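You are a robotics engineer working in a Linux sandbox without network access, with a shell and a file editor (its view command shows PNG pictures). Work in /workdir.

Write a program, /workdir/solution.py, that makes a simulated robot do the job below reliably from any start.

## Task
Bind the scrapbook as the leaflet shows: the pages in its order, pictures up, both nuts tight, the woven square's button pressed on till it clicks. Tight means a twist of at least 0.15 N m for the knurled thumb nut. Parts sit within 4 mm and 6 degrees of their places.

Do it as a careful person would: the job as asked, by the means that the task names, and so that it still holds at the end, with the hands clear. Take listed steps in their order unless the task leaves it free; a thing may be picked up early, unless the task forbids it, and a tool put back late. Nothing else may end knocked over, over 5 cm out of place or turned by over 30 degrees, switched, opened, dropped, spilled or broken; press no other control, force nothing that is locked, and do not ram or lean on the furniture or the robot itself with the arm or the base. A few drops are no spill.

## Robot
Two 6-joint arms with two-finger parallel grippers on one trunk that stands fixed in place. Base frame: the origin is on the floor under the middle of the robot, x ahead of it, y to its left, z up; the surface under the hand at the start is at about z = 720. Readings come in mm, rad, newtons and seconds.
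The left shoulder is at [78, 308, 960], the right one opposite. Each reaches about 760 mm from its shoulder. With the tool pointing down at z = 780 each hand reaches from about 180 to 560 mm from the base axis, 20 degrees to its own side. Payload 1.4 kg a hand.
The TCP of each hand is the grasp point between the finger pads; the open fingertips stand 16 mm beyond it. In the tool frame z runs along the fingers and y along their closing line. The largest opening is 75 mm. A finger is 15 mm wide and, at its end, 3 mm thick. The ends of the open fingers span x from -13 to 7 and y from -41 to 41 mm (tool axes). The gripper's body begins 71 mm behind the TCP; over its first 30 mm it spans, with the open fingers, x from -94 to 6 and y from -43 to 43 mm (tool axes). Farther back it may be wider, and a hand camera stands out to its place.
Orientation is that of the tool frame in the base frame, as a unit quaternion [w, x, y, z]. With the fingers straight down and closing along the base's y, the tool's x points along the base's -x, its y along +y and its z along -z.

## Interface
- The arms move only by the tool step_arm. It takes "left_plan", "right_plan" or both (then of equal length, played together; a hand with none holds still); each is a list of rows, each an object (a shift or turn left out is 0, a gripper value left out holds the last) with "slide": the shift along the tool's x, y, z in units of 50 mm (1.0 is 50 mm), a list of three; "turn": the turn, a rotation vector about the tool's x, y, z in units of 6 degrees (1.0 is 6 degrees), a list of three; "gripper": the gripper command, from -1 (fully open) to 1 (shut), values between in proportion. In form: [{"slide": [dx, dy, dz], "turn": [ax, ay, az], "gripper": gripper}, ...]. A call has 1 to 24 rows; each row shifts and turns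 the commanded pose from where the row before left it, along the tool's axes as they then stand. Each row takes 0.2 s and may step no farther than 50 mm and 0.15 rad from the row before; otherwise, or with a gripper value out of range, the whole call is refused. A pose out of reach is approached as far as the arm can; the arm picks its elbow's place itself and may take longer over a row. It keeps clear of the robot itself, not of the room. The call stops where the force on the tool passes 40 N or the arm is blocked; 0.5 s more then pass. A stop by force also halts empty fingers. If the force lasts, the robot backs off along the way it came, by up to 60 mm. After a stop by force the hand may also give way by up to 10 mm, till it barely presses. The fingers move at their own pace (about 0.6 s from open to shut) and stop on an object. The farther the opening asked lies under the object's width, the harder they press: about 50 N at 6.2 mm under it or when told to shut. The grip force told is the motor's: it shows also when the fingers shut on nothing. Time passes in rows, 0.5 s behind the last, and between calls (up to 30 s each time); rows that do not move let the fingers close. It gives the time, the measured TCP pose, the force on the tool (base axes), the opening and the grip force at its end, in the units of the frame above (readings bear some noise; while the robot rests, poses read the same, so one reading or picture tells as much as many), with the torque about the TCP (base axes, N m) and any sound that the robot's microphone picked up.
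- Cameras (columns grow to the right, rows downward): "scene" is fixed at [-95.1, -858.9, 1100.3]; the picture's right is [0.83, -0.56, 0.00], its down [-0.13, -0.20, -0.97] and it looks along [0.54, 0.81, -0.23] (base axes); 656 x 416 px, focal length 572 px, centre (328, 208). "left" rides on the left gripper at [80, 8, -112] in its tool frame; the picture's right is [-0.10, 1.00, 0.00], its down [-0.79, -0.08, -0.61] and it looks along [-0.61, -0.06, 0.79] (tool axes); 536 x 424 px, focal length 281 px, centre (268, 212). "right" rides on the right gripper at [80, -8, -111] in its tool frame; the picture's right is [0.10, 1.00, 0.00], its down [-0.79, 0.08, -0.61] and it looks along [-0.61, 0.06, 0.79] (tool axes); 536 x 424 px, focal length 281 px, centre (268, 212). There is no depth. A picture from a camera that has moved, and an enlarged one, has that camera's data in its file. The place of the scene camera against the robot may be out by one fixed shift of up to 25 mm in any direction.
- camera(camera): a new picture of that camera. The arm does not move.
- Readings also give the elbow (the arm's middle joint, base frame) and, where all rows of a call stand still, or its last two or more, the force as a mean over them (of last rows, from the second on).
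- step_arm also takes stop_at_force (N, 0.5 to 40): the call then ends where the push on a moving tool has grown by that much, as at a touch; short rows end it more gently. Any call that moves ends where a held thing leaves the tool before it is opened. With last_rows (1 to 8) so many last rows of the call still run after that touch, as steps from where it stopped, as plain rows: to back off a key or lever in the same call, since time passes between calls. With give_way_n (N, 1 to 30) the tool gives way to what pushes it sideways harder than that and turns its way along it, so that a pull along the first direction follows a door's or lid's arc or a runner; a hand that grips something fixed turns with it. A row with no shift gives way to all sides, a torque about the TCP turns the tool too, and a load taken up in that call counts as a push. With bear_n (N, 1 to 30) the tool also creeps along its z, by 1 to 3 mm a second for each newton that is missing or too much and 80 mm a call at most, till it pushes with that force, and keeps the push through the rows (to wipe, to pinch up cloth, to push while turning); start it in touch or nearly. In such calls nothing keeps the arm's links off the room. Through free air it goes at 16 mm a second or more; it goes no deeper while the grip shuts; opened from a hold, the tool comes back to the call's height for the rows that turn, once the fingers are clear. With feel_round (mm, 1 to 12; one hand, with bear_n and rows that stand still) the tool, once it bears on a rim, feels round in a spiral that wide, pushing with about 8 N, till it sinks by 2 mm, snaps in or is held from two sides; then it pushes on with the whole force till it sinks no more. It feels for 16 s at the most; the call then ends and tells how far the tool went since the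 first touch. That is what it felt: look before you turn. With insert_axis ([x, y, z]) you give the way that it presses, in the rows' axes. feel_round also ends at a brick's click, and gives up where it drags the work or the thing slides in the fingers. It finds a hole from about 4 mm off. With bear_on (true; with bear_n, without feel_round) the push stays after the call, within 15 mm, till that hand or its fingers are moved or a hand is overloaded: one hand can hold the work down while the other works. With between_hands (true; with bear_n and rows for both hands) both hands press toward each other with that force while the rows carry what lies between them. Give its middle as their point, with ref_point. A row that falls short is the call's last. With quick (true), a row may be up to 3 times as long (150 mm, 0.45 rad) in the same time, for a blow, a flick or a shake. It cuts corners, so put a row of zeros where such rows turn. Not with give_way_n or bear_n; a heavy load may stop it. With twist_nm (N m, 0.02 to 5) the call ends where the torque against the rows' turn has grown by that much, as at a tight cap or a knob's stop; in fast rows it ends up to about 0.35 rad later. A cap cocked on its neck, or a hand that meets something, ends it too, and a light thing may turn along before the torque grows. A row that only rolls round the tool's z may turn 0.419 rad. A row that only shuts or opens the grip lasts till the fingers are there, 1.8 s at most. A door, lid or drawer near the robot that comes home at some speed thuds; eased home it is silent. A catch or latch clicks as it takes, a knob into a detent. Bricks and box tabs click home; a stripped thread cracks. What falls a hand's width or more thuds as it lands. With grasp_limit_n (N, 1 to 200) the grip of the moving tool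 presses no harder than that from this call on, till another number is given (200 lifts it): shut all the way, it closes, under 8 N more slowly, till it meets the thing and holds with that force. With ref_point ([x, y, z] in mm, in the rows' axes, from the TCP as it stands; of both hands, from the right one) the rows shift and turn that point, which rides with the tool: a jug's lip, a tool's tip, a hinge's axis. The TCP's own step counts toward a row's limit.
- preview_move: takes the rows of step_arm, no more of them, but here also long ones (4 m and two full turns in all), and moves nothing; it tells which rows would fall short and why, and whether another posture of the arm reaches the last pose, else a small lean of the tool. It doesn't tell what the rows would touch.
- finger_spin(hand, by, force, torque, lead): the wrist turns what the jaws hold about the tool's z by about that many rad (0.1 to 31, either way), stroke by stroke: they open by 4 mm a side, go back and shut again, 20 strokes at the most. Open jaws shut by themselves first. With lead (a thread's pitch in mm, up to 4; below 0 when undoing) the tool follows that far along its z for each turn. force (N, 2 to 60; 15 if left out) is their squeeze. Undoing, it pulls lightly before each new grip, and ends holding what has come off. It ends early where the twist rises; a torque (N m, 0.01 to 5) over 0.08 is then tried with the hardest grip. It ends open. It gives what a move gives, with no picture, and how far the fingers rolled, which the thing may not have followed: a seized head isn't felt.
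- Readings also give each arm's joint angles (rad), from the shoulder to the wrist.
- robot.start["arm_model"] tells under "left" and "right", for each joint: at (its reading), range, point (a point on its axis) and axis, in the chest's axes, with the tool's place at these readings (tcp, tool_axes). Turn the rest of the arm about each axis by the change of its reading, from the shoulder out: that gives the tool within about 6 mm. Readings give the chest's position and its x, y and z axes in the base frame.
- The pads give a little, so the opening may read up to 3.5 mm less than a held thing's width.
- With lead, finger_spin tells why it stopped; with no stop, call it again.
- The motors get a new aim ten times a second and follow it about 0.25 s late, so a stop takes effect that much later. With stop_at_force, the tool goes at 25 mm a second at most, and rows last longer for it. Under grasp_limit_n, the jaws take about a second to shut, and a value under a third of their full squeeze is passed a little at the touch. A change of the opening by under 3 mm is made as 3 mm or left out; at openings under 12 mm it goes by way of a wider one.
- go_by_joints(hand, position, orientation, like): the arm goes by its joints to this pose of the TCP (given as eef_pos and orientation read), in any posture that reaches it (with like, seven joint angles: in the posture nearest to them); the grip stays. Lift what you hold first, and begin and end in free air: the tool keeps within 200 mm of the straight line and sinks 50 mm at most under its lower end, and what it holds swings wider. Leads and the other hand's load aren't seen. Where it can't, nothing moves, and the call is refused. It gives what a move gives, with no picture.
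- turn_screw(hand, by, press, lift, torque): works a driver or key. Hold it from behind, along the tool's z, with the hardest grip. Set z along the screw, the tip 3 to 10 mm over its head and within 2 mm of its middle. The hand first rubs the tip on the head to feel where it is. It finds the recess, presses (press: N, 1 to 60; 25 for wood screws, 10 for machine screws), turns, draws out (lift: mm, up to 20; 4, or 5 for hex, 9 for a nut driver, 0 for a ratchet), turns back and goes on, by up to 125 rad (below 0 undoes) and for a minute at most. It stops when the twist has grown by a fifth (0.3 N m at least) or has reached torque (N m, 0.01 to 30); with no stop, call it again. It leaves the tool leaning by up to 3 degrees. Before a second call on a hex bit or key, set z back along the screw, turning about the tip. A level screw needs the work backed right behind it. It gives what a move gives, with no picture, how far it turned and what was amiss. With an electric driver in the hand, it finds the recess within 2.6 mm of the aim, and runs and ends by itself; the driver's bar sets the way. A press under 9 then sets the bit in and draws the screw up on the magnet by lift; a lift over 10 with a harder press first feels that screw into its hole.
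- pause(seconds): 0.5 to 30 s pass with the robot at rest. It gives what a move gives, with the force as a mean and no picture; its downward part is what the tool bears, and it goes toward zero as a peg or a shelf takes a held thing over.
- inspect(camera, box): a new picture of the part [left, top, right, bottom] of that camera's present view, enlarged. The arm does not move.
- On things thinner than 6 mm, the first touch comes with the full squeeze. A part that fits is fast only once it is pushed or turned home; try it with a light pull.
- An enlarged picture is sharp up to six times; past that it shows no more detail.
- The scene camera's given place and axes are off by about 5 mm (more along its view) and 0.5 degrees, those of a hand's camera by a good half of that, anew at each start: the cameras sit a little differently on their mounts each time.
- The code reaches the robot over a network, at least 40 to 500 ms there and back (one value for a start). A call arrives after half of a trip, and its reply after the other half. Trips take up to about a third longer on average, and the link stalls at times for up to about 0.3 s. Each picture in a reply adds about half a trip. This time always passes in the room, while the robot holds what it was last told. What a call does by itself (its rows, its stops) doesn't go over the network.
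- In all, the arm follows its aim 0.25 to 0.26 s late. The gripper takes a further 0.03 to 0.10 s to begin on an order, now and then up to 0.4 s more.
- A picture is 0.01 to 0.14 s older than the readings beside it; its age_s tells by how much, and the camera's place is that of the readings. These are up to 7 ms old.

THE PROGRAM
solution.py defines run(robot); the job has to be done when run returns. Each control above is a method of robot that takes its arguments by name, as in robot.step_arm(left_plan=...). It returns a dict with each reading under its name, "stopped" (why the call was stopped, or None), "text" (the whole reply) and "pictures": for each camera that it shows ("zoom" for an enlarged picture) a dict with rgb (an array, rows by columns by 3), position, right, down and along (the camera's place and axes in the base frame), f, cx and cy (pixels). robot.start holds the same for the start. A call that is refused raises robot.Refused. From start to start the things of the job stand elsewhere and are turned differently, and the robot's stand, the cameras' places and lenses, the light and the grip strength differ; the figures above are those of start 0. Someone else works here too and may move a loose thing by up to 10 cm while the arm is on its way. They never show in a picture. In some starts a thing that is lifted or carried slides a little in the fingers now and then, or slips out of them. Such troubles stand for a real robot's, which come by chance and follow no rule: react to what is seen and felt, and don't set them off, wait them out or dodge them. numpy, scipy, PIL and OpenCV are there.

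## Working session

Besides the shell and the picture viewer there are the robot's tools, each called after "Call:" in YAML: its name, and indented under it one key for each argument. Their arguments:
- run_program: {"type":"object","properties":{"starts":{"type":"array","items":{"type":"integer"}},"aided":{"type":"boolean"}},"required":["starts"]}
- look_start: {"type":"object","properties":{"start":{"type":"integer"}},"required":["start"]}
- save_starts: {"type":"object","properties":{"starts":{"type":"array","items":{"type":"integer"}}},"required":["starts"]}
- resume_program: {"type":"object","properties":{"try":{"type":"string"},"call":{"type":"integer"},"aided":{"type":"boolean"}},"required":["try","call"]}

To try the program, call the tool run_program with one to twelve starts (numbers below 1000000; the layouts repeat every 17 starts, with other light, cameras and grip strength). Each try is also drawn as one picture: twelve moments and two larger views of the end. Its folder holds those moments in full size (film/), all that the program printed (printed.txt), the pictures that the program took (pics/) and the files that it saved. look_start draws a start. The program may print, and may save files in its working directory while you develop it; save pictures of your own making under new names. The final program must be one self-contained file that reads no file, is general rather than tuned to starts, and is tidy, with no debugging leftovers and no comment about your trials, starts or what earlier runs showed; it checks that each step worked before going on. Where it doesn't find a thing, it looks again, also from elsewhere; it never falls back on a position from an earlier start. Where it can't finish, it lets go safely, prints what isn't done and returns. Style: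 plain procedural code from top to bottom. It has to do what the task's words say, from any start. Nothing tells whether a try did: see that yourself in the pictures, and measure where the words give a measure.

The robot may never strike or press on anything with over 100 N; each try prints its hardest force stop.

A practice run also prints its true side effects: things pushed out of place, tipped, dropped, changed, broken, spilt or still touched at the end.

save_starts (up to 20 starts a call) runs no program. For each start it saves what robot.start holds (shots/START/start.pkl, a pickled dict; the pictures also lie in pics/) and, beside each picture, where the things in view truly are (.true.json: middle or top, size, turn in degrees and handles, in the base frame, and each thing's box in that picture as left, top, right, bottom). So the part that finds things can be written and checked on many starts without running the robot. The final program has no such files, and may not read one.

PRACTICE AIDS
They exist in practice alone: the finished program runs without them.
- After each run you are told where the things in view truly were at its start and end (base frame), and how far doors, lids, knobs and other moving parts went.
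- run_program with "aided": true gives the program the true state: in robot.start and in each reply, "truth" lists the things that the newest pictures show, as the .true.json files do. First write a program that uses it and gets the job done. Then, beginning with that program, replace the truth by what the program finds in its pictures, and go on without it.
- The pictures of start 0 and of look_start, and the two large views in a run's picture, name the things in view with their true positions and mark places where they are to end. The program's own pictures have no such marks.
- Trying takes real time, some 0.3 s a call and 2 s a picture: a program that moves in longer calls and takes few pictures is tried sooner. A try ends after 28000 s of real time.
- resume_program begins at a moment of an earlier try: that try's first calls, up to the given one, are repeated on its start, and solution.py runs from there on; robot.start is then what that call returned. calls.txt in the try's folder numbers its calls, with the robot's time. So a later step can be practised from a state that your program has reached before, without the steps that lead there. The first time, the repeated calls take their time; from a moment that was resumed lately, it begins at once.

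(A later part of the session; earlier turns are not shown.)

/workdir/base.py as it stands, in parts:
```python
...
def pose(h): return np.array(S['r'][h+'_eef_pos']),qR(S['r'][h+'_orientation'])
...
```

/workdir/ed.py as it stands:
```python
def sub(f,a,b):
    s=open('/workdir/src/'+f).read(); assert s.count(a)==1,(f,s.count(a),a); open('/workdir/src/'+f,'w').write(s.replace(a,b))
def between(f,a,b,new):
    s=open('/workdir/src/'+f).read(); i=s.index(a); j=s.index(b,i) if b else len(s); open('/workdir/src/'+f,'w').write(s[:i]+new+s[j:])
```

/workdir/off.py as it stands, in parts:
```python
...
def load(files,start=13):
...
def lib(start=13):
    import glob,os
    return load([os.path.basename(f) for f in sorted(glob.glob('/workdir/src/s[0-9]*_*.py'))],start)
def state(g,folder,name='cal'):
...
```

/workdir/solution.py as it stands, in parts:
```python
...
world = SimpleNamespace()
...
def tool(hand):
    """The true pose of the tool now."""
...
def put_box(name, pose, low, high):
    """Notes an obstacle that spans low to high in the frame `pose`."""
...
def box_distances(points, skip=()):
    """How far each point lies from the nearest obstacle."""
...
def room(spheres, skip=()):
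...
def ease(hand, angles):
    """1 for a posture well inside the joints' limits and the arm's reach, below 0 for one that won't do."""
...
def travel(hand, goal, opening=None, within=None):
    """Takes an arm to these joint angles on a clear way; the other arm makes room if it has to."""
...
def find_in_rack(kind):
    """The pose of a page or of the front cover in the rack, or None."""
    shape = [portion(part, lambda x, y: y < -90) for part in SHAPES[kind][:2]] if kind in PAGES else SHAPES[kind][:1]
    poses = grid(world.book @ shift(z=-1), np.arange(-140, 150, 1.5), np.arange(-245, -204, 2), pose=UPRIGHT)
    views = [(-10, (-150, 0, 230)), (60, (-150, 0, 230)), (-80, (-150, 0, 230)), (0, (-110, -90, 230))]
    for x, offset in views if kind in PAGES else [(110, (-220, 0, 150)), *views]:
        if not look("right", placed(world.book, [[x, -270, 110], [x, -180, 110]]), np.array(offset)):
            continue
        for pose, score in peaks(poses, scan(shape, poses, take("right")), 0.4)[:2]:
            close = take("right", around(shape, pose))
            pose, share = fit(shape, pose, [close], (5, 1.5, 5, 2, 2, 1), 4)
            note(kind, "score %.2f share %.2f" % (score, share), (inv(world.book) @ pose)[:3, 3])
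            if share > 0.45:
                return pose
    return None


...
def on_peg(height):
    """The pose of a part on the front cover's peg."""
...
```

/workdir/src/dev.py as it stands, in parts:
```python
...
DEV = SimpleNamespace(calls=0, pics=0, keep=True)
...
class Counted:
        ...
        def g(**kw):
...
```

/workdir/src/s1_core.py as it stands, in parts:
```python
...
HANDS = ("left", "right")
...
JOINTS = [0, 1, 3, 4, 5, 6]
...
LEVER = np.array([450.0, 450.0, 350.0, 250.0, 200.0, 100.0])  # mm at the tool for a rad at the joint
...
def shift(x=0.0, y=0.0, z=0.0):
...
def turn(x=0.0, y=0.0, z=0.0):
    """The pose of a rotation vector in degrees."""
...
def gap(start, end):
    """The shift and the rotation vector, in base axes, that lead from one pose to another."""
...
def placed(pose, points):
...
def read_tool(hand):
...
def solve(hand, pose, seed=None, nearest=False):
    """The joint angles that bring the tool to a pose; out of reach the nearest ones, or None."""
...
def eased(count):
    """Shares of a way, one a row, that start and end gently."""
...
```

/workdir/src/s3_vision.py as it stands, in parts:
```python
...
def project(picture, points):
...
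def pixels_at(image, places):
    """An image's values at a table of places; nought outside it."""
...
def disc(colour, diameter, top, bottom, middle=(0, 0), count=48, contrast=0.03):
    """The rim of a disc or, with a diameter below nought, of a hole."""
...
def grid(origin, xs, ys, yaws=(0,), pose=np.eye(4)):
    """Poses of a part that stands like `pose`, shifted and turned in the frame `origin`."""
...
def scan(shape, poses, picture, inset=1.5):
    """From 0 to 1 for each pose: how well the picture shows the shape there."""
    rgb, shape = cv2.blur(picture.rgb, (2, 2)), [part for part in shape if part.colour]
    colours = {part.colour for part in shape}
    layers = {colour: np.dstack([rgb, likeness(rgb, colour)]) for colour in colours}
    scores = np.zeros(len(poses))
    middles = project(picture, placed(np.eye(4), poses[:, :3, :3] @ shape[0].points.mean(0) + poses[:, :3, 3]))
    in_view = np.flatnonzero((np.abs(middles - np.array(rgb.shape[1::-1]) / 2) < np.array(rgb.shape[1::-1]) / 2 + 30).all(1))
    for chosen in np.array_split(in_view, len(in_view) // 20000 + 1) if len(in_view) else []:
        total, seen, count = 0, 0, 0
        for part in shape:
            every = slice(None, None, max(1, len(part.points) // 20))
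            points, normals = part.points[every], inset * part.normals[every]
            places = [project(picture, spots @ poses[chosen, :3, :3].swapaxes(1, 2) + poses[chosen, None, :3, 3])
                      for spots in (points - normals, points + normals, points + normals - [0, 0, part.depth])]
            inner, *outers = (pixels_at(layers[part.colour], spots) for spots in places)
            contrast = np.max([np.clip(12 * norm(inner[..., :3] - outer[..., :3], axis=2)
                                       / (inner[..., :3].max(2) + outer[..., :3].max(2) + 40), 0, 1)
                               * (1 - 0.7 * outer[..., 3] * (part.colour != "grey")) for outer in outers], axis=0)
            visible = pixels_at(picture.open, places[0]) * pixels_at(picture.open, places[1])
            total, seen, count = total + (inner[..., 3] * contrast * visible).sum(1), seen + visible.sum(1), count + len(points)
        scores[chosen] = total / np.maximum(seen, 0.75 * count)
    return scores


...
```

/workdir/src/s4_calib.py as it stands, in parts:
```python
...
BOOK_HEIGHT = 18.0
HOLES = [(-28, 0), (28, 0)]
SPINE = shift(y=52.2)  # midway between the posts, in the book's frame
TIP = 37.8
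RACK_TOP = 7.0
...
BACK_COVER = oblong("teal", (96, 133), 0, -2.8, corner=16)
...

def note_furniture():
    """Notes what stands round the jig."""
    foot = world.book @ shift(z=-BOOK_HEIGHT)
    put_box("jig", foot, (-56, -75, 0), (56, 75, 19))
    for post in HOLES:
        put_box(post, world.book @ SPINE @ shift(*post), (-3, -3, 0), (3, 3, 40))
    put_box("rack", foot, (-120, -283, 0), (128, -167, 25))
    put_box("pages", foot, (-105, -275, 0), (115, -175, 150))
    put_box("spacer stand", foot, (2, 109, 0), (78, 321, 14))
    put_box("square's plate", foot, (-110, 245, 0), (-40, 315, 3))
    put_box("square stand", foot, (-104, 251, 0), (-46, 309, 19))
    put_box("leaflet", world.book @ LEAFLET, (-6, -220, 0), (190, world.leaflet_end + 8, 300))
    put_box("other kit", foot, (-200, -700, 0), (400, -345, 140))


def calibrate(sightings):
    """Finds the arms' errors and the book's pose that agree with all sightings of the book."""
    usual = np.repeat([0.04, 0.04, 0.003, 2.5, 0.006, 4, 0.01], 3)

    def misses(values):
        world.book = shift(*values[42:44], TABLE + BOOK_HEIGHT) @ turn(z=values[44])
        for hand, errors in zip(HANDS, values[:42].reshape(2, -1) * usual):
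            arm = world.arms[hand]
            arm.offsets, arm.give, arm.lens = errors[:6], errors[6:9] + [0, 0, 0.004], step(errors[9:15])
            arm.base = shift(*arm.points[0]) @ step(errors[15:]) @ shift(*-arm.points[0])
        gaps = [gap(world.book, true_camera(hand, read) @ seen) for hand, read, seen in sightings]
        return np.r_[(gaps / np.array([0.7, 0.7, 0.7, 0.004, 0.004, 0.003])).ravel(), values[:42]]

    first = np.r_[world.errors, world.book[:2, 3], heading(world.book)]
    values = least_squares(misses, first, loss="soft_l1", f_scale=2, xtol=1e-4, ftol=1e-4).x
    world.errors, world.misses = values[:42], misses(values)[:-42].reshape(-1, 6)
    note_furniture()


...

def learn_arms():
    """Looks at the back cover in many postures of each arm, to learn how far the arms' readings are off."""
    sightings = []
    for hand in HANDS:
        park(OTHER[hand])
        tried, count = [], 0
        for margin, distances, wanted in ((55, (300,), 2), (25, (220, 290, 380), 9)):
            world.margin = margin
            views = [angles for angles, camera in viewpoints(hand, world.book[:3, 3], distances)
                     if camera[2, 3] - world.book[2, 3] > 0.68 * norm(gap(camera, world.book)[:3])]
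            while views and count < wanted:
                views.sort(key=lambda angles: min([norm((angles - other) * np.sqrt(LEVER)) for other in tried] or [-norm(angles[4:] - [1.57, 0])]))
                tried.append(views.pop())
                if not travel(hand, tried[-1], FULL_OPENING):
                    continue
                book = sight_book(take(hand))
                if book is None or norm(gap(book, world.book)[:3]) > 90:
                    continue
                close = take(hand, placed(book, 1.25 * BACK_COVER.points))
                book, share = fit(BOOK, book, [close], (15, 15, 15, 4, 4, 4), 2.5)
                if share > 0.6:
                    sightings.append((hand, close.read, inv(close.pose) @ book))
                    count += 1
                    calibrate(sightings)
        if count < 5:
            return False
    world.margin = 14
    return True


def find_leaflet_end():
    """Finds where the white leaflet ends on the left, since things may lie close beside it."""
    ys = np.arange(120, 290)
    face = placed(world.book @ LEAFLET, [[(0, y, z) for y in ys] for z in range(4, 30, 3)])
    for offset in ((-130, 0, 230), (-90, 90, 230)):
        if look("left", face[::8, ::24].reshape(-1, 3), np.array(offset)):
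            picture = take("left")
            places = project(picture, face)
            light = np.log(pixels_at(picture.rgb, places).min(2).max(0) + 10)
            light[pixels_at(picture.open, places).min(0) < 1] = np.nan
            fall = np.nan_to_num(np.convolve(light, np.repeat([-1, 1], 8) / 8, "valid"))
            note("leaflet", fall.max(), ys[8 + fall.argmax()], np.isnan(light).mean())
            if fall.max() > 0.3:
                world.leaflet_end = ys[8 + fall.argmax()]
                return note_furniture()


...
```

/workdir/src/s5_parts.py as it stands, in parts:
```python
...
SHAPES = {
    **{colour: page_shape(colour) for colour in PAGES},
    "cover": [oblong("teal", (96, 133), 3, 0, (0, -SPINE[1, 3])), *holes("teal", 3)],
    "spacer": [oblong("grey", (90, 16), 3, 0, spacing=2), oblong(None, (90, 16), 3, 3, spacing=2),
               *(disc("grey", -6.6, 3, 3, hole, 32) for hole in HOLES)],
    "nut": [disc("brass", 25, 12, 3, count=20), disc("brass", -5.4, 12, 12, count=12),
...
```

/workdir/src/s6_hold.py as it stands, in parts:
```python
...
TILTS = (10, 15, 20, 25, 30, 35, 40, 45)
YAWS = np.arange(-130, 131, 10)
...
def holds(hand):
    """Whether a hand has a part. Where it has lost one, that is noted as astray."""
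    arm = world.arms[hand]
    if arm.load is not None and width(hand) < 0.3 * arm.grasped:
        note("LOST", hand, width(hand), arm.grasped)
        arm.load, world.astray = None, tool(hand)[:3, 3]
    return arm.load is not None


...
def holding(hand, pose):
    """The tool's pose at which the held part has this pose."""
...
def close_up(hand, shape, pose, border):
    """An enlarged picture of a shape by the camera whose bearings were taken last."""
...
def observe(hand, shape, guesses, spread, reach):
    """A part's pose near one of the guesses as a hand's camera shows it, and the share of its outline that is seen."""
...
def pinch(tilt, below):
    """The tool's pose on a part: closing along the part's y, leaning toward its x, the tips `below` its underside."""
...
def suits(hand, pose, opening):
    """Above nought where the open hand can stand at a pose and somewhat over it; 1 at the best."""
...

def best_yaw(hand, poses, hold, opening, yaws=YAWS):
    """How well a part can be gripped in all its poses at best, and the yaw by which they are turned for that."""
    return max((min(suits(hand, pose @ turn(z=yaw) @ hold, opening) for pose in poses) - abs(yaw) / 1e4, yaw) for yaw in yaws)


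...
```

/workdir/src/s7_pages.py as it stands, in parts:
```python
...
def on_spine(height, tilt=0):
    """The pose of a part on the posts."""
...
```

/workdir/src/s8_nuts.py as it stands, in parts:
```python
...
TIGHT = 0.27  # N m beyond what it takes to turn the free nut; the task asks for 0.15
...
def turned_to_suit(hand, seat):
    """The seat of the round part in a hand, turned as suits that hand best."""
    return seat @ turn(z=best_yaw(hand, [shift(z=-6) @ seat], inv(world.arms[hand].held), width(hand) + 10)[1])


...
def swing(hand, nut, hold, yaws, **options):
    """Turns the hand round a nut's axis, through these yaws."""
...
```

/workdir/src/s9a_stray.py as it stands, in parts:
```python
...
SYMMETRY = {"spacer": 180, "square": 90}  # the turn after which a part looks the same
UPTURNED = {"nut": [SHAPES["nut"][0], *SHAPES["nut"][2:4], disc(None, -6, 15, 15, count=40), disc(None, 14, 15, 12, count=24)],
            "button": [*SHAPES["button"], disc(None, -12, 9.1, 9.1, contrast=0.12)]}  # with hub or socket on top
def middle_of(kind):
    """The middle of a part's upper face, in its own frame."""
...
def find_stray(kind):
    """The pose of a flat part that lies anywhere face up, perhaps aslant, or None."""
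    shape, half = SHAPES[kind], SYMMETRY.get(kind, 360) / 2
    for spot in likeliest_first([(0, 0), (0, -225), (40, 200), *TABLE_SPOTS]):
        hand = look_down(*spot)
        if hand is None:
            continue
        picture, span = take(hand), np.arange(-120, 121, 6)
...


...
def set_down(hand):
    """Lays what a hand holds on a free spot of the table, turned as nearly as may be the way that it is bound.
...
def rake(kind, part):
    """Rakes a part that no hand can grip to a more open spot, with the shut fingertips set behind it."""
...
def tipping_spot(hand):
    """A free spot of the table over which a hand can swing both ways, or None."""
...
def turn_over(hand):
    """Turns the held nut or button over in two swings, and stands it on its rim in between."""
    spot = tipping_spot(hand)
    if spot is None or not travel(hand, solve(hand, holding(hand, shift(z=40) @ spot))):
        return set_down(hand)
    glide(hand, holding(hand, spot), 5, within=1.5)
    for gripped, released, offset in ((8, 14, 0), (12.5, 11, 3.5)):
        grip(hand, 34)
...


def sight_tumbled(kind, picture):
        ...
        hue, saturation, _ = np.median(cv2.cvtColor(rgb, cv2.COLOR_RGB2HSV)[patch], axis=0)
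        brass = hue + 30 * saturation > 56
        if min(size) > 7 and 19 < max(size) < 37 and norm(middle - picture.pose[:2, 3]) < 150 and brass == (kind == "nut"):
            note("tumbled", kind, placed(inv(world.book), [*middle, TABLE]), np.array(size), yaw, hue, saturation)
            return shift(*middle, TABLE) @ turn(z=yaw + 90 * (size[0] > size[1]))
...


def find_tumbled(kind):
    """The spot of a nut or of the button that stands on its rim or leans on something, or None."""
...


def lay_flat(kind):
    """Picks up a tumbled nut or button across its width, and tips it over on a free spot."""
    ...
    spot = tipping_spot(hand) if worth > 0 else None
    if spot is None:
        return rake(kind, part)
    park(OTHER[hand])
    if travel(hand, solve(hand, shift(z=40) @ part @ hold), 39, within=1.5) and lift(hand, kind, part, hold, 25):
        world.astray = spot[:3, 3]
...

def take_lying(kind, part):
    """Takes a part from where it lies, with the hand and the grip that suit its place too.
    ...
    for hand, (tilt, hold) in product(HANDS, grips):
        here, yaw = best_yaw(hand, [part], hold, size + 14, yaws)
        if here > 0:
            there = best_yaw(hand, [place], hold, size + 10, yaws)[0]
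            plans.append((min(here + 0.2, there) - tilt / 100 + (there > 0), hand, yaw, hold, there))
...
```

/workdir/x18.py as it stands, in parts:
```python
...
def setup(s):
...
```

```bash
cd /workdir; cut -c1-190 runs/040_start133/notes.txt
```

```text
1432 p206 ---- nut
1465 p213 nut score 0.66 share 0.89 [327.65 309.63 -16.23   0.11  -0.37  -0.  ]
1465 p213 TRUTH [(array([323., 329., -12.]), 65.0, 0), (array([-16.,  62.,  35.]), 77.0, 1)] [320. 318. -16.]
1465 p213 rake 0.2786145704825589 left [-1.    0.03  0.  ] -28.101140521518076 [-0.  1. -0.] [0.5  0.   0.87] [ 0.87  0.   -0.5 ]
1503 p213 ---- nut
1508 p215 nut score 0.81 share 0.89 [311.31 307.27 -15.97   0.    -0.34  -0.  ]
1508 p215 TRUTH [(array([306., 330., -12.]), 67.0, 0), (array([-16.,  62.,  35.]), 77.0, 1)] [303. 315. -16.]
1508 p215 rake 0.6204637273173553 left [-1.    0.03  0.  ] -22.81171001114577 [-0. -1. -0.] [-0.64  0.   -0.77] [ 0.77  0.   -0.64]
1542 p215 ---- nut
1555 p217 nut score 0.76 share 0.89 [249.08 311.31 -16.41   0.01  -0.22  -0.  ]
1555 p217 TRUTH [(array([245., 330., -12.]), 70.0, 0), (array([-16.,  62.,  35.]), 77.0, 1)] [241. 318. -16.]
1555 p217 nut plan 1.28 left 0 there 0.68 tilt 40 grip 0
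1567 p219   near 0.92 [ 0.3   1.43  1.23  0.19 -0.08 -0.  ]
1577 p219   grip nut 22.1 53.8
1579 p221   upright 0.75 upturned 0.56
1579 p222 GOT nut [(array([241., 331.,  30.]), 68.0, 2), (array([-16.,  62.,  35.]), 77.0, 1)]
1588 p222 THROW -68.61075656458142 5.310173273172779
```

```bash
cd /workdir && cat > /tmp/e4.py <<'EOF'
from ed import *
sub('s4_calib.py','''    world.errors, world.misses = values[:42], misses(values)[:-42].reshape(-1, 6)
''','''    misses(values)  # leaves the arms and the book at the best values
    world.errors = values[:42]
''')
sub('s6_hold.py','''        arm.load, world.astray = None, tool(hand)[:3, 3]
''','''        print(f"A part has slipped out of the {hand} hand.")
        arm.load, world.astray = None, tool(hand)[:3, 3]
''')
EOF
PYTHONPATH=. python3 /tmp/e4.py
cat > fin.py <<'EOF'
import glob,re,ast
text=''.join(open(f).read() for f in sorted(glob.glob('/workdir/src/s[0-9]*_*.py')))
text=re.sub(r'(?m)^ *(if .*: )?note\(.*\)\n','',text)
text=text.replace('for pose, score in peaks','for pose, _ in peaks').rstrip()+'\n'
ast.parse(text); assert not re.search(r'\bnote\(|DEV|pickle|open\(',text)
open('/workdir/solution.py','w').write(text)
EOF
python3 fin.py; wc solution.py; awk 'length>120{print FILENAME":"FNR": "length": "$0}' solution.py; python3 -m pyflakes solution.py 2>&1 | head; python3 -m pycodestyle --version 2>&1 | head -1
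```

```text
 1987 11912 91215 solution.py
solution.py:163: 126:     return solve(hand, world.arms[hand].base @ read_tool(hand), np.array(world.reading[hand + "_joint angles"])[JOINTS], True)
solution.py:667: 122:     profile = np.mean([pixels_at(picture.rgb, project(picture, spots + side * along)) for side in (-1.3, 0, 1.3)], axis=0)
solution.py:742: 125:     in_view = np.flatnonzero((np.abs(middles - np.array(rgb.shape[1::-1]) / 2) < np.array(rgb.shape[1::-1]) / 2 + 30).all(1))
solution.py:755: 128:             total, seen, count = total + (inner[..., 3] * contrast * visible).sum(1), seen + visible.sum(1), count + len(points)
solution.py:869: 147:                 views.sort(key=lambda angles: min([norm((angles - other) * np.sqrt(LEVER)) for other in tried] or [-norm(angles[4:] - [1.57, 0])]))
solution.py:950: 126: TABLE_SPOTS = ((-105, -30), (105, -50), (-105, 130), (110, 130), (-100, 290), (150, 290), (260, 300), (0, -125), (-180, -130))
solution.py:1013: 125:         poses += [grid(world.book @ shift(z=world.stack + 1), np.arange(-44, 45, 2), np.arange(-62, 63, 2)), on_peg(8)[None],
solution.py:1080: 129:     beyond = [((eye - part.points) * part.normals).sum(1) * world.stack / (eye[2] - world.stack) for part in (front, BACK_COVER)]
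solution.py:1138: 124:         slips = [tool(hand) @ shift(z=8) @ turn(y=slip) @ shift(z=-8) @ held for slip in sorted(range(-30, 31, 6), key=abs)]
solution.py:1149: 122:     """Lifts the tool and lowers it through a pose to `sink` mm below, every joint coming from the same side each time."""
solution.py:1208: 128:     return min(*(ease(hand, angles) for angles in postures), room(fingers, under) / 10, (room(body, ["loose things"]) - 5) / 30)
solution.py:1213: 126:     return max((min(suits(hand, pose @ turn(z=yaw) @ hold, opening) for pose in poses) - abs(yaw) / 1e4, yaw) for yaw in yaws)
solution.py:1269: 129:     plans = [(*best_yaw(hand, [shift(z=5) @ spot], pinch(tilt, 0), opening), hand, tilt) for hand, tilt in product(HANDS, TILTS)]
solution.py:1288: 135:     away = gap(on_spine(world.stack) @ shift(*HOLES[0]), pose @ shift(*HOLES[0]) @ shift(z=TIP - 7 - world.stack)) * [1, 1, 0, 0, 0, 0]
solution.py:1303: 127:     if share > 0.58 and norm(gap(rest, pose)[:2]) < leeway and scan(shape, pose[None], close_up(eye, shape, pose, 8))[0] > 0.4:
solution.py:1497: 131:     poses = grid(world.book @ shift(0, -225, RACK_TOP), np.arange(-40, 41, 2), np.arange(-30, 31, 2), np.arange(-15, 16, 3), SPINE)
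solution.py:1550: 122:     """Sights the nut near `nut` and grips it with the tool at `hold` on it. Gives its pose as the arm has it, or None."""
solution.py:1631: 125:         swing(hand, shift(z=25 * (reached >= TIGHT)) @ nut, hold, yaw + (high - yaw) * eased(int(abs(high - yaw) / 6.5) + 1))
solution.py:1717: 127: UPTURNED = {"nut": [SHAPES["nut"][0], *SHAPES["nut"][2:4], disc(None, -6, 15, 15, count=40), disc(None, 14, 15, 12, count=24)],
solution.py:1746: 122:     heights, from_leaflet = box_distances(points, ["loose things"]), box_distances(points, set(world.boxes) - {"leaflet"})
solution.py:1758: 130:         poses = np.vstack([grid(world.book @ shift(*spot, z), span, span, np.arange(-half, half, 7), shift(*-middle_of(kind)[:2]))
solution.py:1772: 125:     return [world.book @ shift(x, y, -BOOK_HEIGHT) for x, y in product((-112, 100, -80, -135, 0), (-40, 40, 120, -115, 170))]
solution.py:1834: 121:     upright, upturned = (observe(hand, shapes[kind], [guess], (2, 2, 2, 1, 1, 1), 5)[1] for shapes in (SHAPES, UPTURNED))
solution.py:1879: 123:         if min(size) > 7 and 19 < max(size) < 37 and norm(middle - picture.pose[:2, 3]) < 150 and brass == (kind == "nut"):
python3.13: No module named pyflakes
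python3.13: No module named pycodestyle
```

```bash
cd /workdir && ls shots | tr '\n' ' '; ls shots/1 shots/1/pics; python3 - <<'EOF'
import cv2,numpy as np,pickle,glob,os
ims=[]
for s in range(17):
    f='shots/%d/start.pkl'%s
    if not os.path.exists(f): continue
    st=pickle.load(open(f,'rb')); im=st['pictures']['scene']['rgb'][60:330,300:640,::-1].copy(); cv2.putText(im,str(s),(3,14),0,.5,(0,255,255),1); ims.append(im)
while len(ims)%5: ims.append(0*ims[0])
cv2.imwrite('/tmp/m.png',np.vstack([np.hstack(ims[i:i+5]) for i in range(0,len(ims),5)]))
EOF
```

```text
0 1 10 11 12 13 14 15 16 17 19 2 3 30 34 36 4 47 5 6 7 8 9 shots/1:
pics
start.pkl

shots/1/pics:
000_left.json
000_left.png
000_left.true.json
000_right.json
000_right.png
000_right.true.json
000_scene.json
000_scene.png
000_scene.true.json
```

View /tmp/m.png

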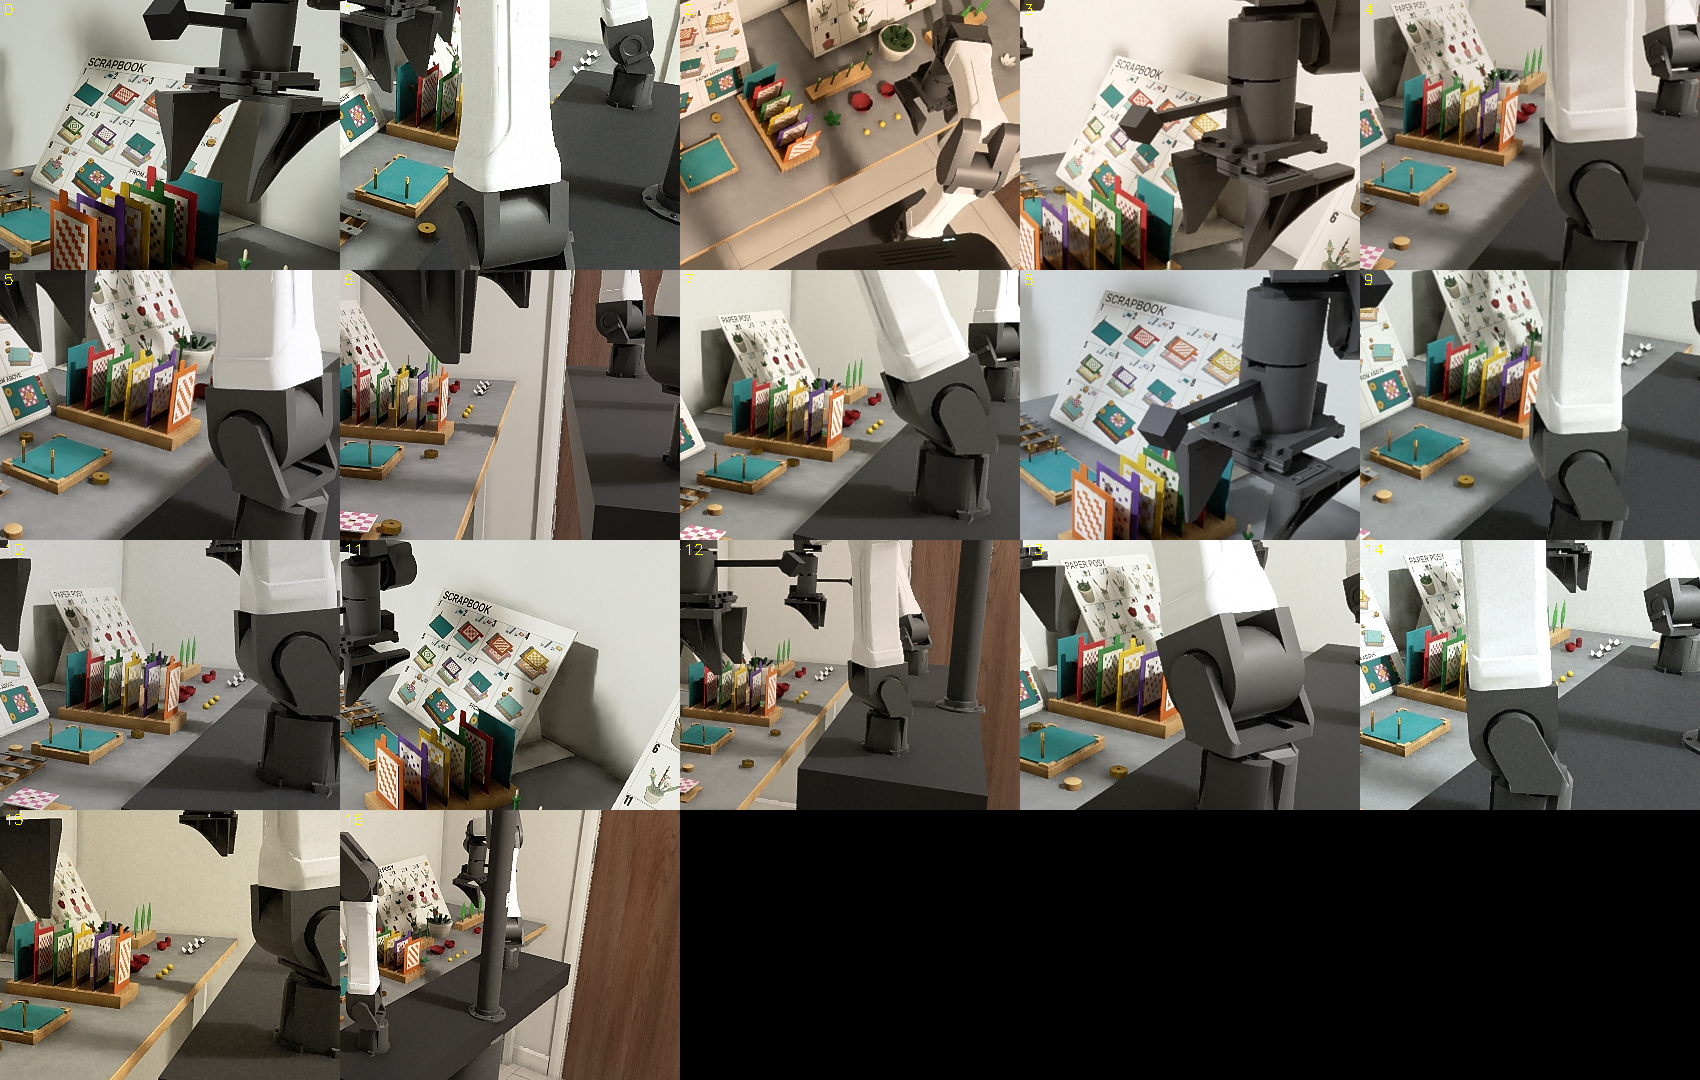

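```bash
cd /workdir && cat > /tmp/e5.py <<'EOF'
from ed import *
sub('s1_core.py','''    return solve(hand, world.arms[hand].base @ read_tool(hand), np.array(world.reading[hand + "_joint angles"])[JOINTS], True)
''','''    """The joint angles as the motors read them, made exact by the reading of the tool's pose."""
    angles = np.array(world.reading[hand + "_joint angles"])[JOINTS]
    return solve(hand, world.arms[hand].base @ read_tool(hand), angles, True)
''')
sub('s3_vision.py','''    profile = np.mean([pixels_at(picture.rgb, project(picture, spots + side * along)) for side in (-1.3, 0, 1.3)], axis=0)
    profile = cv2.blur(profile, (2, 1), anchor=(0, 0))[:, :-1]
''','''    strips = [pixels_at(picture.rgb, project(picture, spots + side * along)) for side in (-1.3, 0, 1.3)]
    profile = cv2.blur(np.mean(strips, axis=0), (2, 1), anchor=(0, 0))[:, :-1]
''')
sub('s3_vision.py','''    middles = project(picture, placed(np.eye(4), poses[:, :3, :3] @ shape[0].points.mean(0) + poses[:, :3, 3]))
    in_view = np.flatnonzero((np.abs(middles - np.array(rgb.shape[1::-1]) / 2) < np.array(rgb.shape[1::-1]) / 2 + 30).all(1))
''','''    middles = project(picture, poses[:, :3, :3] @ shape[0].points.mean(0) + poses[:, :3, 3])
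    half = np.array(rgb.shape[1::-1]) / 2
    in_view = np.flatnonzero((np.abs(middles - half) < half + 30).all(1))
''')
sub('s3_vision.py','''            total, seen, count = total + (inner[..., 3] * contrast * visible).sum(1), seen + visible.sum(1), count + len(points)
''','''            total += (inner[..., 3] * contrast * visible).sum(1)
            seen += visible.sum(1)
            count += len(points)
''')
sub('s4_calib.py','''                views.sort(key=lambda angles: min([norm((angles - other) * np.sqrt(LEVER)) for other in tried] or [-norm(angles[4:] - [1.57, 0])]))
''','''                views.sort(key=lambda angles: novelty(angles, tried))
''')
sub('s4_calib.py','''def learn_arms():''','''def novelty(angles, tried):
    """How far a posture lies from those taken before; of first postures, that with the straightest wrist is best."""
    return min((norm((angles - other) * np.sqrt(LEVER)) for other in tried), default=-norm(angles[4:] - [1.57, 0]))


def learn_arms():''')
sub('s5_parts.py','''TABLE_SPOTS = ((-105, -30), (105, -50), (-105, 130), (110, 130), (-100, 290), (150, 290), (260, 300), (0, -125), (-180, -130))
''','''# views that together cover the free table round the book, in the book's frame
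TABLE_SPOTS = ((-105, -30), (105, -50), (-105, 130), (110, 130), (-100, 290), (150, 290), (260, 300), (0, -125),
               (-180, -130))
''')
sub('s5_parts.py','''np.arange(-62, 63, 2)), on_peg(8)[None],
''','''np.arange(-62, 63, 2)),
                  on_peg(8)[None],
''')
sub('s6_hold.py','''    beyond = [((eye - part.points) * part.normals).sum(1) * world.stack / (eye[2] - world.stack) for part in (front, BACK_COVER)]
''','''    parallax = world.stack / (eye[2] - world.stack)
    beyond = [parallax * ((eye - part.points) * part.normals).sum(1) for part in (front, BACK_COVER)]
''')
sub('s6_hold.py','''        slips = [tool(hand) @ shift(z=8) @ turn(y=slip) @ shift(z=-8) @ held for slip in sorted(range(-30, 31, 6), key=abs)]
''','''        slips = [tool(hand) @ shift(z=8) @ turn(y=slip) @ shift(z=-8) @ held
                 for slip in sorted(range(-30, 31, 6), key=abs)]
''')
sub('s6_hold.py','''"""Lifts the tool and lowers it through a pose to `sink` mm below, every joint coming from the same side each time."""''','''"""Lifts the tool and lowers it through a pose to `sink` mm below, each joint always coming from the same side."""''')
sub('s6_hold.py','''    return min(*(ease(hand, angles) for angles in postures), room(fingers, under) / 10, (room(body, ["loose things"]) - 5) / 30)
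''','''    return min(*(ease(hand, angles) for angles in postures),
               room(fingers, under) / 10, (room(body, ["loose things"]) - 5) / 30)
''')
sub('s6_hold.py','''    return max((min(suits(hand, pose @ turn(z=yaw) @ hold, opening) for pose in poses) - abs(yaw) / 1e4, yaw) for yaw in yaws)
''','''    return max((suits(hand, pose @ turn(z=yaw) @ hold, opening) - abs(yaw) / 1e4, yaw) for yaw in yaws)
''')
sub('s6_hold.py','''def best_yaw(hand, poses, hold, opening, yaws=YAWS):
    """How well a part can be gripped in all its poses at best, and the yaw by which they are turned for that."""''','''def best_yaw(hand, pose, hold, opening, yaws=YAWS):
    """How well a part at a pose can be gripped at best, and the yaw by which the grip is turned for that."""''')
sub('s7_pages.py','''    plans = [(*best_yaw(hand, [shift(z=5) @ spot], pinch(tilt, 0), opening), hand, tilt) for hand, tilt in product(HANDS, TILTS)]
''','''    plans = [(*best_yaw(hand, shift(z=5) @ spot, pinch(tilt, 0), opening), hand, tilt)
             for hand, tilt in product(HANDS, TILTS)]
''')
sub('s8_nuts.py','best_yaw(hand, [shift(z=-6) @ seat],','best_yaw(hand, shift(z=-6) @ seat,')
sub('s9a_stray.py','best_yaw(hand, [part],','best_yaw(hand, part,')
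sub('s9a_stray.py','best_yaw(hand, [place],','best_yaw(hand, place,')
sub('s7_pages.py','''    away = gap(on_spine(world.stack) @ shift(*HOLES[0]), pose @ shift(*HOLES[0]) @ shift(z=TIP - 7 - world.stack)) * [1, 1, 0, 0, 0, 0]
''','''    away = gap(post, pose @ shift(*HOLES[0], TIP - 7 - world.stack)) * [1, 1, 0, 0, 0, 0]
''')
sub('s7_pages.py','''    if share > 0.58 and norm(gap(rest, pose)[:2]) < leeway and scan(shape, pose[None], close_up(eye, shape, pose, 8))[0] > 0.4:
        return pose
    return None
''','''    if share <= 0.58 or norm(gap(rest, pose)[:2]) >= leeway:
        return None
    return pose if scan(shape, pose[None], close_up(eye, shape, pose, 8))[0] > 0.4 else None
''')
sub('s7_pages.py','''    poses = grid(world.book @ shift(0, -225, RACK_TOP), np.arange(-40, 41, 2), np.arange(-30, 31, 2), np.arange(-15, 16, 3), SPINE)
''','''    poses = grid(world.book @ shift(0, -225, RACK_TOP), np.arange(-40, 41, 2), np.arange(-30, 31, 2),
                 np.arange(-15, 16, 3), SPINE)
''')
sub('s8_nuts.py','''"""Sights the nut near `nut` and grips it with the tool at `hold` on it. Gives its pose as the arm has it, or None."""''','''"""Sights the nut near `nut` and grips it with the tool at `hold` on it. Gives its pose, or None."""''')
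sub('s8_nuts.py','''        swing(hand, shift(z=25 * (reached >= TIGHT)) @ nut, hold, yaw + (high - yaw) * eased(int(abs(high - yaw) / 6.5) + 1))
''','''        back = yaw + (high - yaw) * eased(int(abs(high - yaw) / 6.5) + 1)
        swing(hand, shift(z=25 * (reached >= TIGHT)) @ nut, hold, back)
''')
sub('s9a_stray.py','''UPTURNED = {"nut": [SHAPES["nut"][0], *SHAPES["nut"][2:4], disc(None, -6, 15, 15, count=40), disc(None, 14, 15, 12, count=24)],
''','''UPTURNED = {"nut": [SHAPES["nut"][0], *SHAPES["nut"][2:4], disc(None, -6, 15, 15, count=40),
                    disc(None, 14, 15, 12, count=24)],
''')
sub('s9a_stray.py','''    heights, from_leaflet = box_distances(points, ["loose things"]), box_distances(points, set(world.boxes) - {"leaflet"})
''','''    heights = box_distances(points, ["loose things"])
    from_leaflet = box_distances(points, set(world.boxes) - {"leaflet"})
''')
sub('s9a_stray.py','''        poses = np.vstack([grid(world.book @ shift(*spot, z), span, span, np.arange(-half, half, 7), shift(*-middle_of(kind)[:2]))
''','''        poses = np.vstack([grid(world.book @ shift(*spot, z), span, span, np.arange(-half, half, 7), centred)
''')
sub('s9a_stray.py','''    shape, half = SHAPES[kind], SYMMETRY.get(kind, 360) / 2
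''','''    shape, half, centred = SHAPES[kind], SYMMETRY.get(kind, 360) / 2, shift(*-middle_of(kind)[:2])
''')
sub('s9a_stray.py','''    return [world.book @ shift(x, y, -BOOK_HEIGHT) for x, y in product((-112, 100, -80, -135, 0), (-40, 40, 120, -115, 170))]
''','''    """Spots of the table round the book where a part may be laid down."""
    places = product((-112, 100, -80, -135, 0), (-40, 40, 120, -115, 170))
    return [world.book @ shift(x, y, -BOOK_HEIGHT) for x, y in places]
''')
sub('s9a_stray.py','''    upright, upturned = (observe(hand, shapes[kind], [guess], (2, 2, 2, 1, 1, 1), 5)[1] for shapes in (SHAPES, UPTURNED))
''','''    _, upright = observe(hand, SHAPES[kind], [guess], (2, 2, 2, 1, 1, 1), 5)
    _, upturned = observe(hand, UPTURNED[kind], [guess], (2, 2, 2, 1, 1, 1), 5)
''')
sub('s9a_stray.py','''        brass = hue + 30 * saturation > 56
        if min(size) > 7 and 19 < max(size) < 37 and norm(middle - picture.pose[:2, 3]) < 150 and brass == (kind == "nut"):
''','''        alike = kind == ("nut" if hue + 30 * saturation > 56 else "button")
        if alike and min(size) > 7 and 19 < max(size) < 37 and norm(middle - picture.pose[:2, 3]) < 150:
''')
sub('s9a_stray.py','''    spot = tipping_spot(hand)
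    if spot is None or not travel(hand, solve(hand, holding(hand, shift(z=40) @ spot))):
        return set_down(hand)
''','''    spot = tipping_spot(hand)
    if spot is None or not travel(hand, solve(hand, holding(hand, shift(z=40) @ spot))):
        set_down(hand)
        return
''')
sub('s9a_stray.py','''    if spot is None:
        return rake(kind, part)
''','''    if spot is None:
        rake(kind, part)
        return
''')
sub('s4_calib.py','''                return note_furniture()
''','''                note_furniture()
                return
''')
EOF
PYTHONPATH=. python3 /tmp/e5.py && python3 fin.py && awk 'length>120{print FNR": "length": "$0}' solution.py; grep -n "best_yaw" solution.py; cat chk.py | head -30; python3 chk.py
cat > x20.py <<'EOF'
# dry run of the rarely used planners with a robot that does nothing
from x18 import *
import traceback
for name in ('travel','glide','follow'): g[name]=lambda *a,**k: True
for name in ('let_go','park','settle'): g[name]=lambda *a,**k: None
g['grip']=lambda *a,**k: 22.5; g['width']=lambda h: 22.5; g['note']=lambda *a: print('   ',*[np.round(x,2) if isinstance(x,(float,np.ndarray)) else x for x in a])
def case(c):
    s,kind,x,y,z,yaw=c; setup(s); w.astray=None; t=time.time()
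    if kind not in ('nut','button','square'): w.cover=None; w.stack=6.5; put_box('book',w.book,(-48,-80,0),(48,67,6.5)); put_box("pages", w.book@shift(z=-18), (-105, -275, 0), (115, -175, 150))
    part=w.book@shift(x,y,z)@turn(z=yaw); print(c)
    g['pick_up']=lambda *a: False
    try:
        if kind=='tumbled': g['find_tumbled']=lambda k: part; w.cover=on_spine(25); lay_flat('nut')
        else: take_lying(kind,part)
    except Exception: traceback.print_exc()
    print('    %.0fs'%(time.time()-t),None if w.astray is None else placed(inv(w.book),w.astray).round(),flush=True)
    for a in w.arms.values(): a.load=None
for c in [(4,'spacer',30,92,-18,3),(12,'spacer',45,92,-18,-4),(1,'spacer',10,91,-18,178),(16,'spacer',75,0,-18,88),(4,'red',-110,60,-18,40),(4,'cover',100,40,-18,-150),(1,'square',-120,100,-18,20),(4,'button',40,92,-18,0),(1,'tumbled',-66,10,-18,0),(4,'tumbled',20,-86,-18,90),(12,'tumbled',30,86,-18,90),(9,'tumbled',150,280,-18,70)]: case(c)
EOF
time python3 x20.py
```

```text
1228:def best_yaw(hand, pose, hold, opening, yaws=YAWS):
1286:    plans = [(*best_yaw(hand, shift(z=5) @ spot, pinch(tilt, 0), opening), hand, tilt)
1543:    return seat @ turn(z=best_yaw(hand, shift(z=-6) @ seat, inv(world.arms[hand].held), width(hand) + 10)[1])
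1951:        here, yaw = best_yaw(hand, part, hold, size + 14, yaws)
1953:            there = best_yaw(hand, place, hold, size + 10, yaws)[0]
import ast,sys,builtins
src=open(sys.argv[1] if len(sys.argv)>1 else 'solution.py').read(); t=ast.parse(src)
defined=set(dir(builtins)); used={}
for n in ast.walk(t):
    if isinstance(n,(ast.FunctionDef,ast.ClassDef)): defined.add(n.name)
    elif isinstance(n,ast.arg): defined.add(n.arg)
    elif isinstance(n,ast.alias): defined.add((n.asname or n.name).split('.')[0])
    elif isinstance(n,ast.ExceptHandler) and n.name: defined.add(n.name)
    elif isinstance(n,ast.Name):
        if isinstance(n.ctx,ast.Load): used[n.id]=used.get(n.id,0)+1
        else: defined.add(n.id)
print('undefined',set(used)-defined)
top=[n.name for n in t.body if isinstance(n,ast.FunctionDef)]+[x.id for n in t.body if isinstance(n,ast.Assign) for x in n.targets if isinstance(x,ast.Name)]
print('unused',[x for x in top if x not in used])
undefined set()
unused []
(4, 'spacer', 30, 92, -18, 3)
    rake 0.4 left [-1.   -0.05  0.  ] -6.37 [-0.    0.82 -0.57] [1. 0. 0.] [ 0.   -0.57 -0.82]
    3s [-40.  88. -16.]
(12, 'spacer', 45, 92, -18, -4)
    rake 0.3 left [-1.    0.07  0.  ] 5.49 [-0.71  0.41 -0.57] [0.5  0.87 0.  ] [ 0.5  -0.29 -0.82]
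    4s [-25.  97. -16.]
(1, 'spacer', 10, 91, -18, 178)
    rake 0.8 right [-1.    0.03  0.  ] -0.81 [-0.   -0.97 -0.26] [-1.  0.  0.] [ 0.    0.26 -0.97]
    3s [-60.  93. -16.]
(16, 'spacer', 75, 0, -18, 88)
    rake 0.13 right [-0.03 -1.    0.  ] -31.58 [-0.26  0.97 -0.  ] [0.93 0.25 0.26] [ 0.25  0.07 -0.97]
    4s [ 73. -70. -16.]
(4, 'red', -110, 60, -18, 40)
    rake -0.07 right [ 0.64 -0.77  0.  ] -5.51 [-0. -1. -0.] [-0.82  0.   -0.57] [ 0.57  0.   -0.82]
    rake 0.36 right [0.34 0.94 0.  ] -15.16 [ 0.71 -0.71 -0.  ] [-0.68 -0.68 -0.26] [ 0.18  0.18 -0.97]
    6s [-48.  86. -16.]
(4, 'cover', 100, 40, -18, -150)
    cover plan -1.15 left 0 there -1.00 tilt 15 grip 90
    0s None
(1, 'square', -120, 100, -18, 20)
    rake -0.72 right [-0.77  0.64  0.  ] 37.14 [-0.5   0.87  0.  ] [0.87 0.5  0.  ] [ 0.  0. -1.]
    rake 0 None [-0.17 -0.98  0.  ] 36.97
    rake -0.42 right [-0.64 -0.77  0.  ] 31.16 [-0.5  -0.87  0.  ] [-0.87  0.5   0.  ] [ 0.  0. -1.]
    rake -0.3 left [-0.34  0.94  0.  ] 23.59 [-0.26  0.97  0.  ] [0.97 0.26 0.  ] [ 0.  0. -1.]
    rake -2.01 right [-0.98  0.17  0.  ] 20.31 [-0.71 -0.71  0.  ] [-0.71  0.71  0.  ] [ 0.  0. -1.]
    rake -1.76 right [-0.94 -0.34  0.  ] 15.03 [-0.5  -0.87  0.  ] [-0.87  0.5   0.  ] [ 0.  0. -1.]
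    rake 0 None [0.64 0.77 0.  ] 6.39
    rake 0 None [0.17 0.98 0.  ] -4.22
    15s None
(4, 'button', 40, 92, -18, 0)
    button plan 1.67 left -90 there 0.98 tilt 30 grip 0
    4s None
(1, 'tumbled', -66, 10, -18, 0)
    lay flat -0.09 left [ 0.95  0.25 -0.17] [ 0.26 -0.97  0.  ] [-0.17 -0.04 -0.98]
    rake 0.23 left [0. 1. 0.] 21.8 [-0.21  0.79 -0.57] [0.97 0.26 0.  ] [ 0.15 -0.55 -0.82]
    3s [-66.  80. -12.]
(4, 'tumbled', 20, -86, -18, 90)
    lay flat -0.01 right [ 0.    0.97 -0.26] [ 1. -0.  0.] [-0.   -0.26 -0.97]
    rake 0.09 right [-1.  0.  0.] -8.74 [-1.  0. -0.] [-0.    0.97  0.26] [ 0.    0.26 -0.97]
    3s [-50. -86. -12.]
(12, 'tumbled', 30, 86, -18, 90)
    lay flat 0.68 left [-0. -1.  0.] [-1.  0.  0.] [ 0.  0. -1.]
    tipping spot 0.3 [-112.     40.    -18.     -0.     -0.   -109.43]
      grip nut 22.5 0.1
    5s [-112.   40.  -18.]
(9, 'tumbled', 150, 280, -18, 70)
    lay flat -0.28 left [-0.5  -0.71 -0.5 ] [-0.82  0.57  0.  ] [ 0.29  0.41 -0.87]
    rake 0 None [-0.64  0.77  0.  ] -1.58
    rake 0.58 left [0.34 0.94 0.  ] -18.84 [-0.79  0.21 -0.57] [0.26 0.97 0.  ] [ 0.55 -0.15 -0.82]
    8s [174. 346. -12.]
real	0m57.270s
user	0m57.312s
sys	0m0.028s
```

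```bash
cd /workdir && python3 fin.py && cp solution.py final_041.py && rm -rf src_bak_041 && cp -r src src_bak_041; df -h /workdir | tail -1
```

```text
/dev/vda        252G   14G   68G  17% /
```

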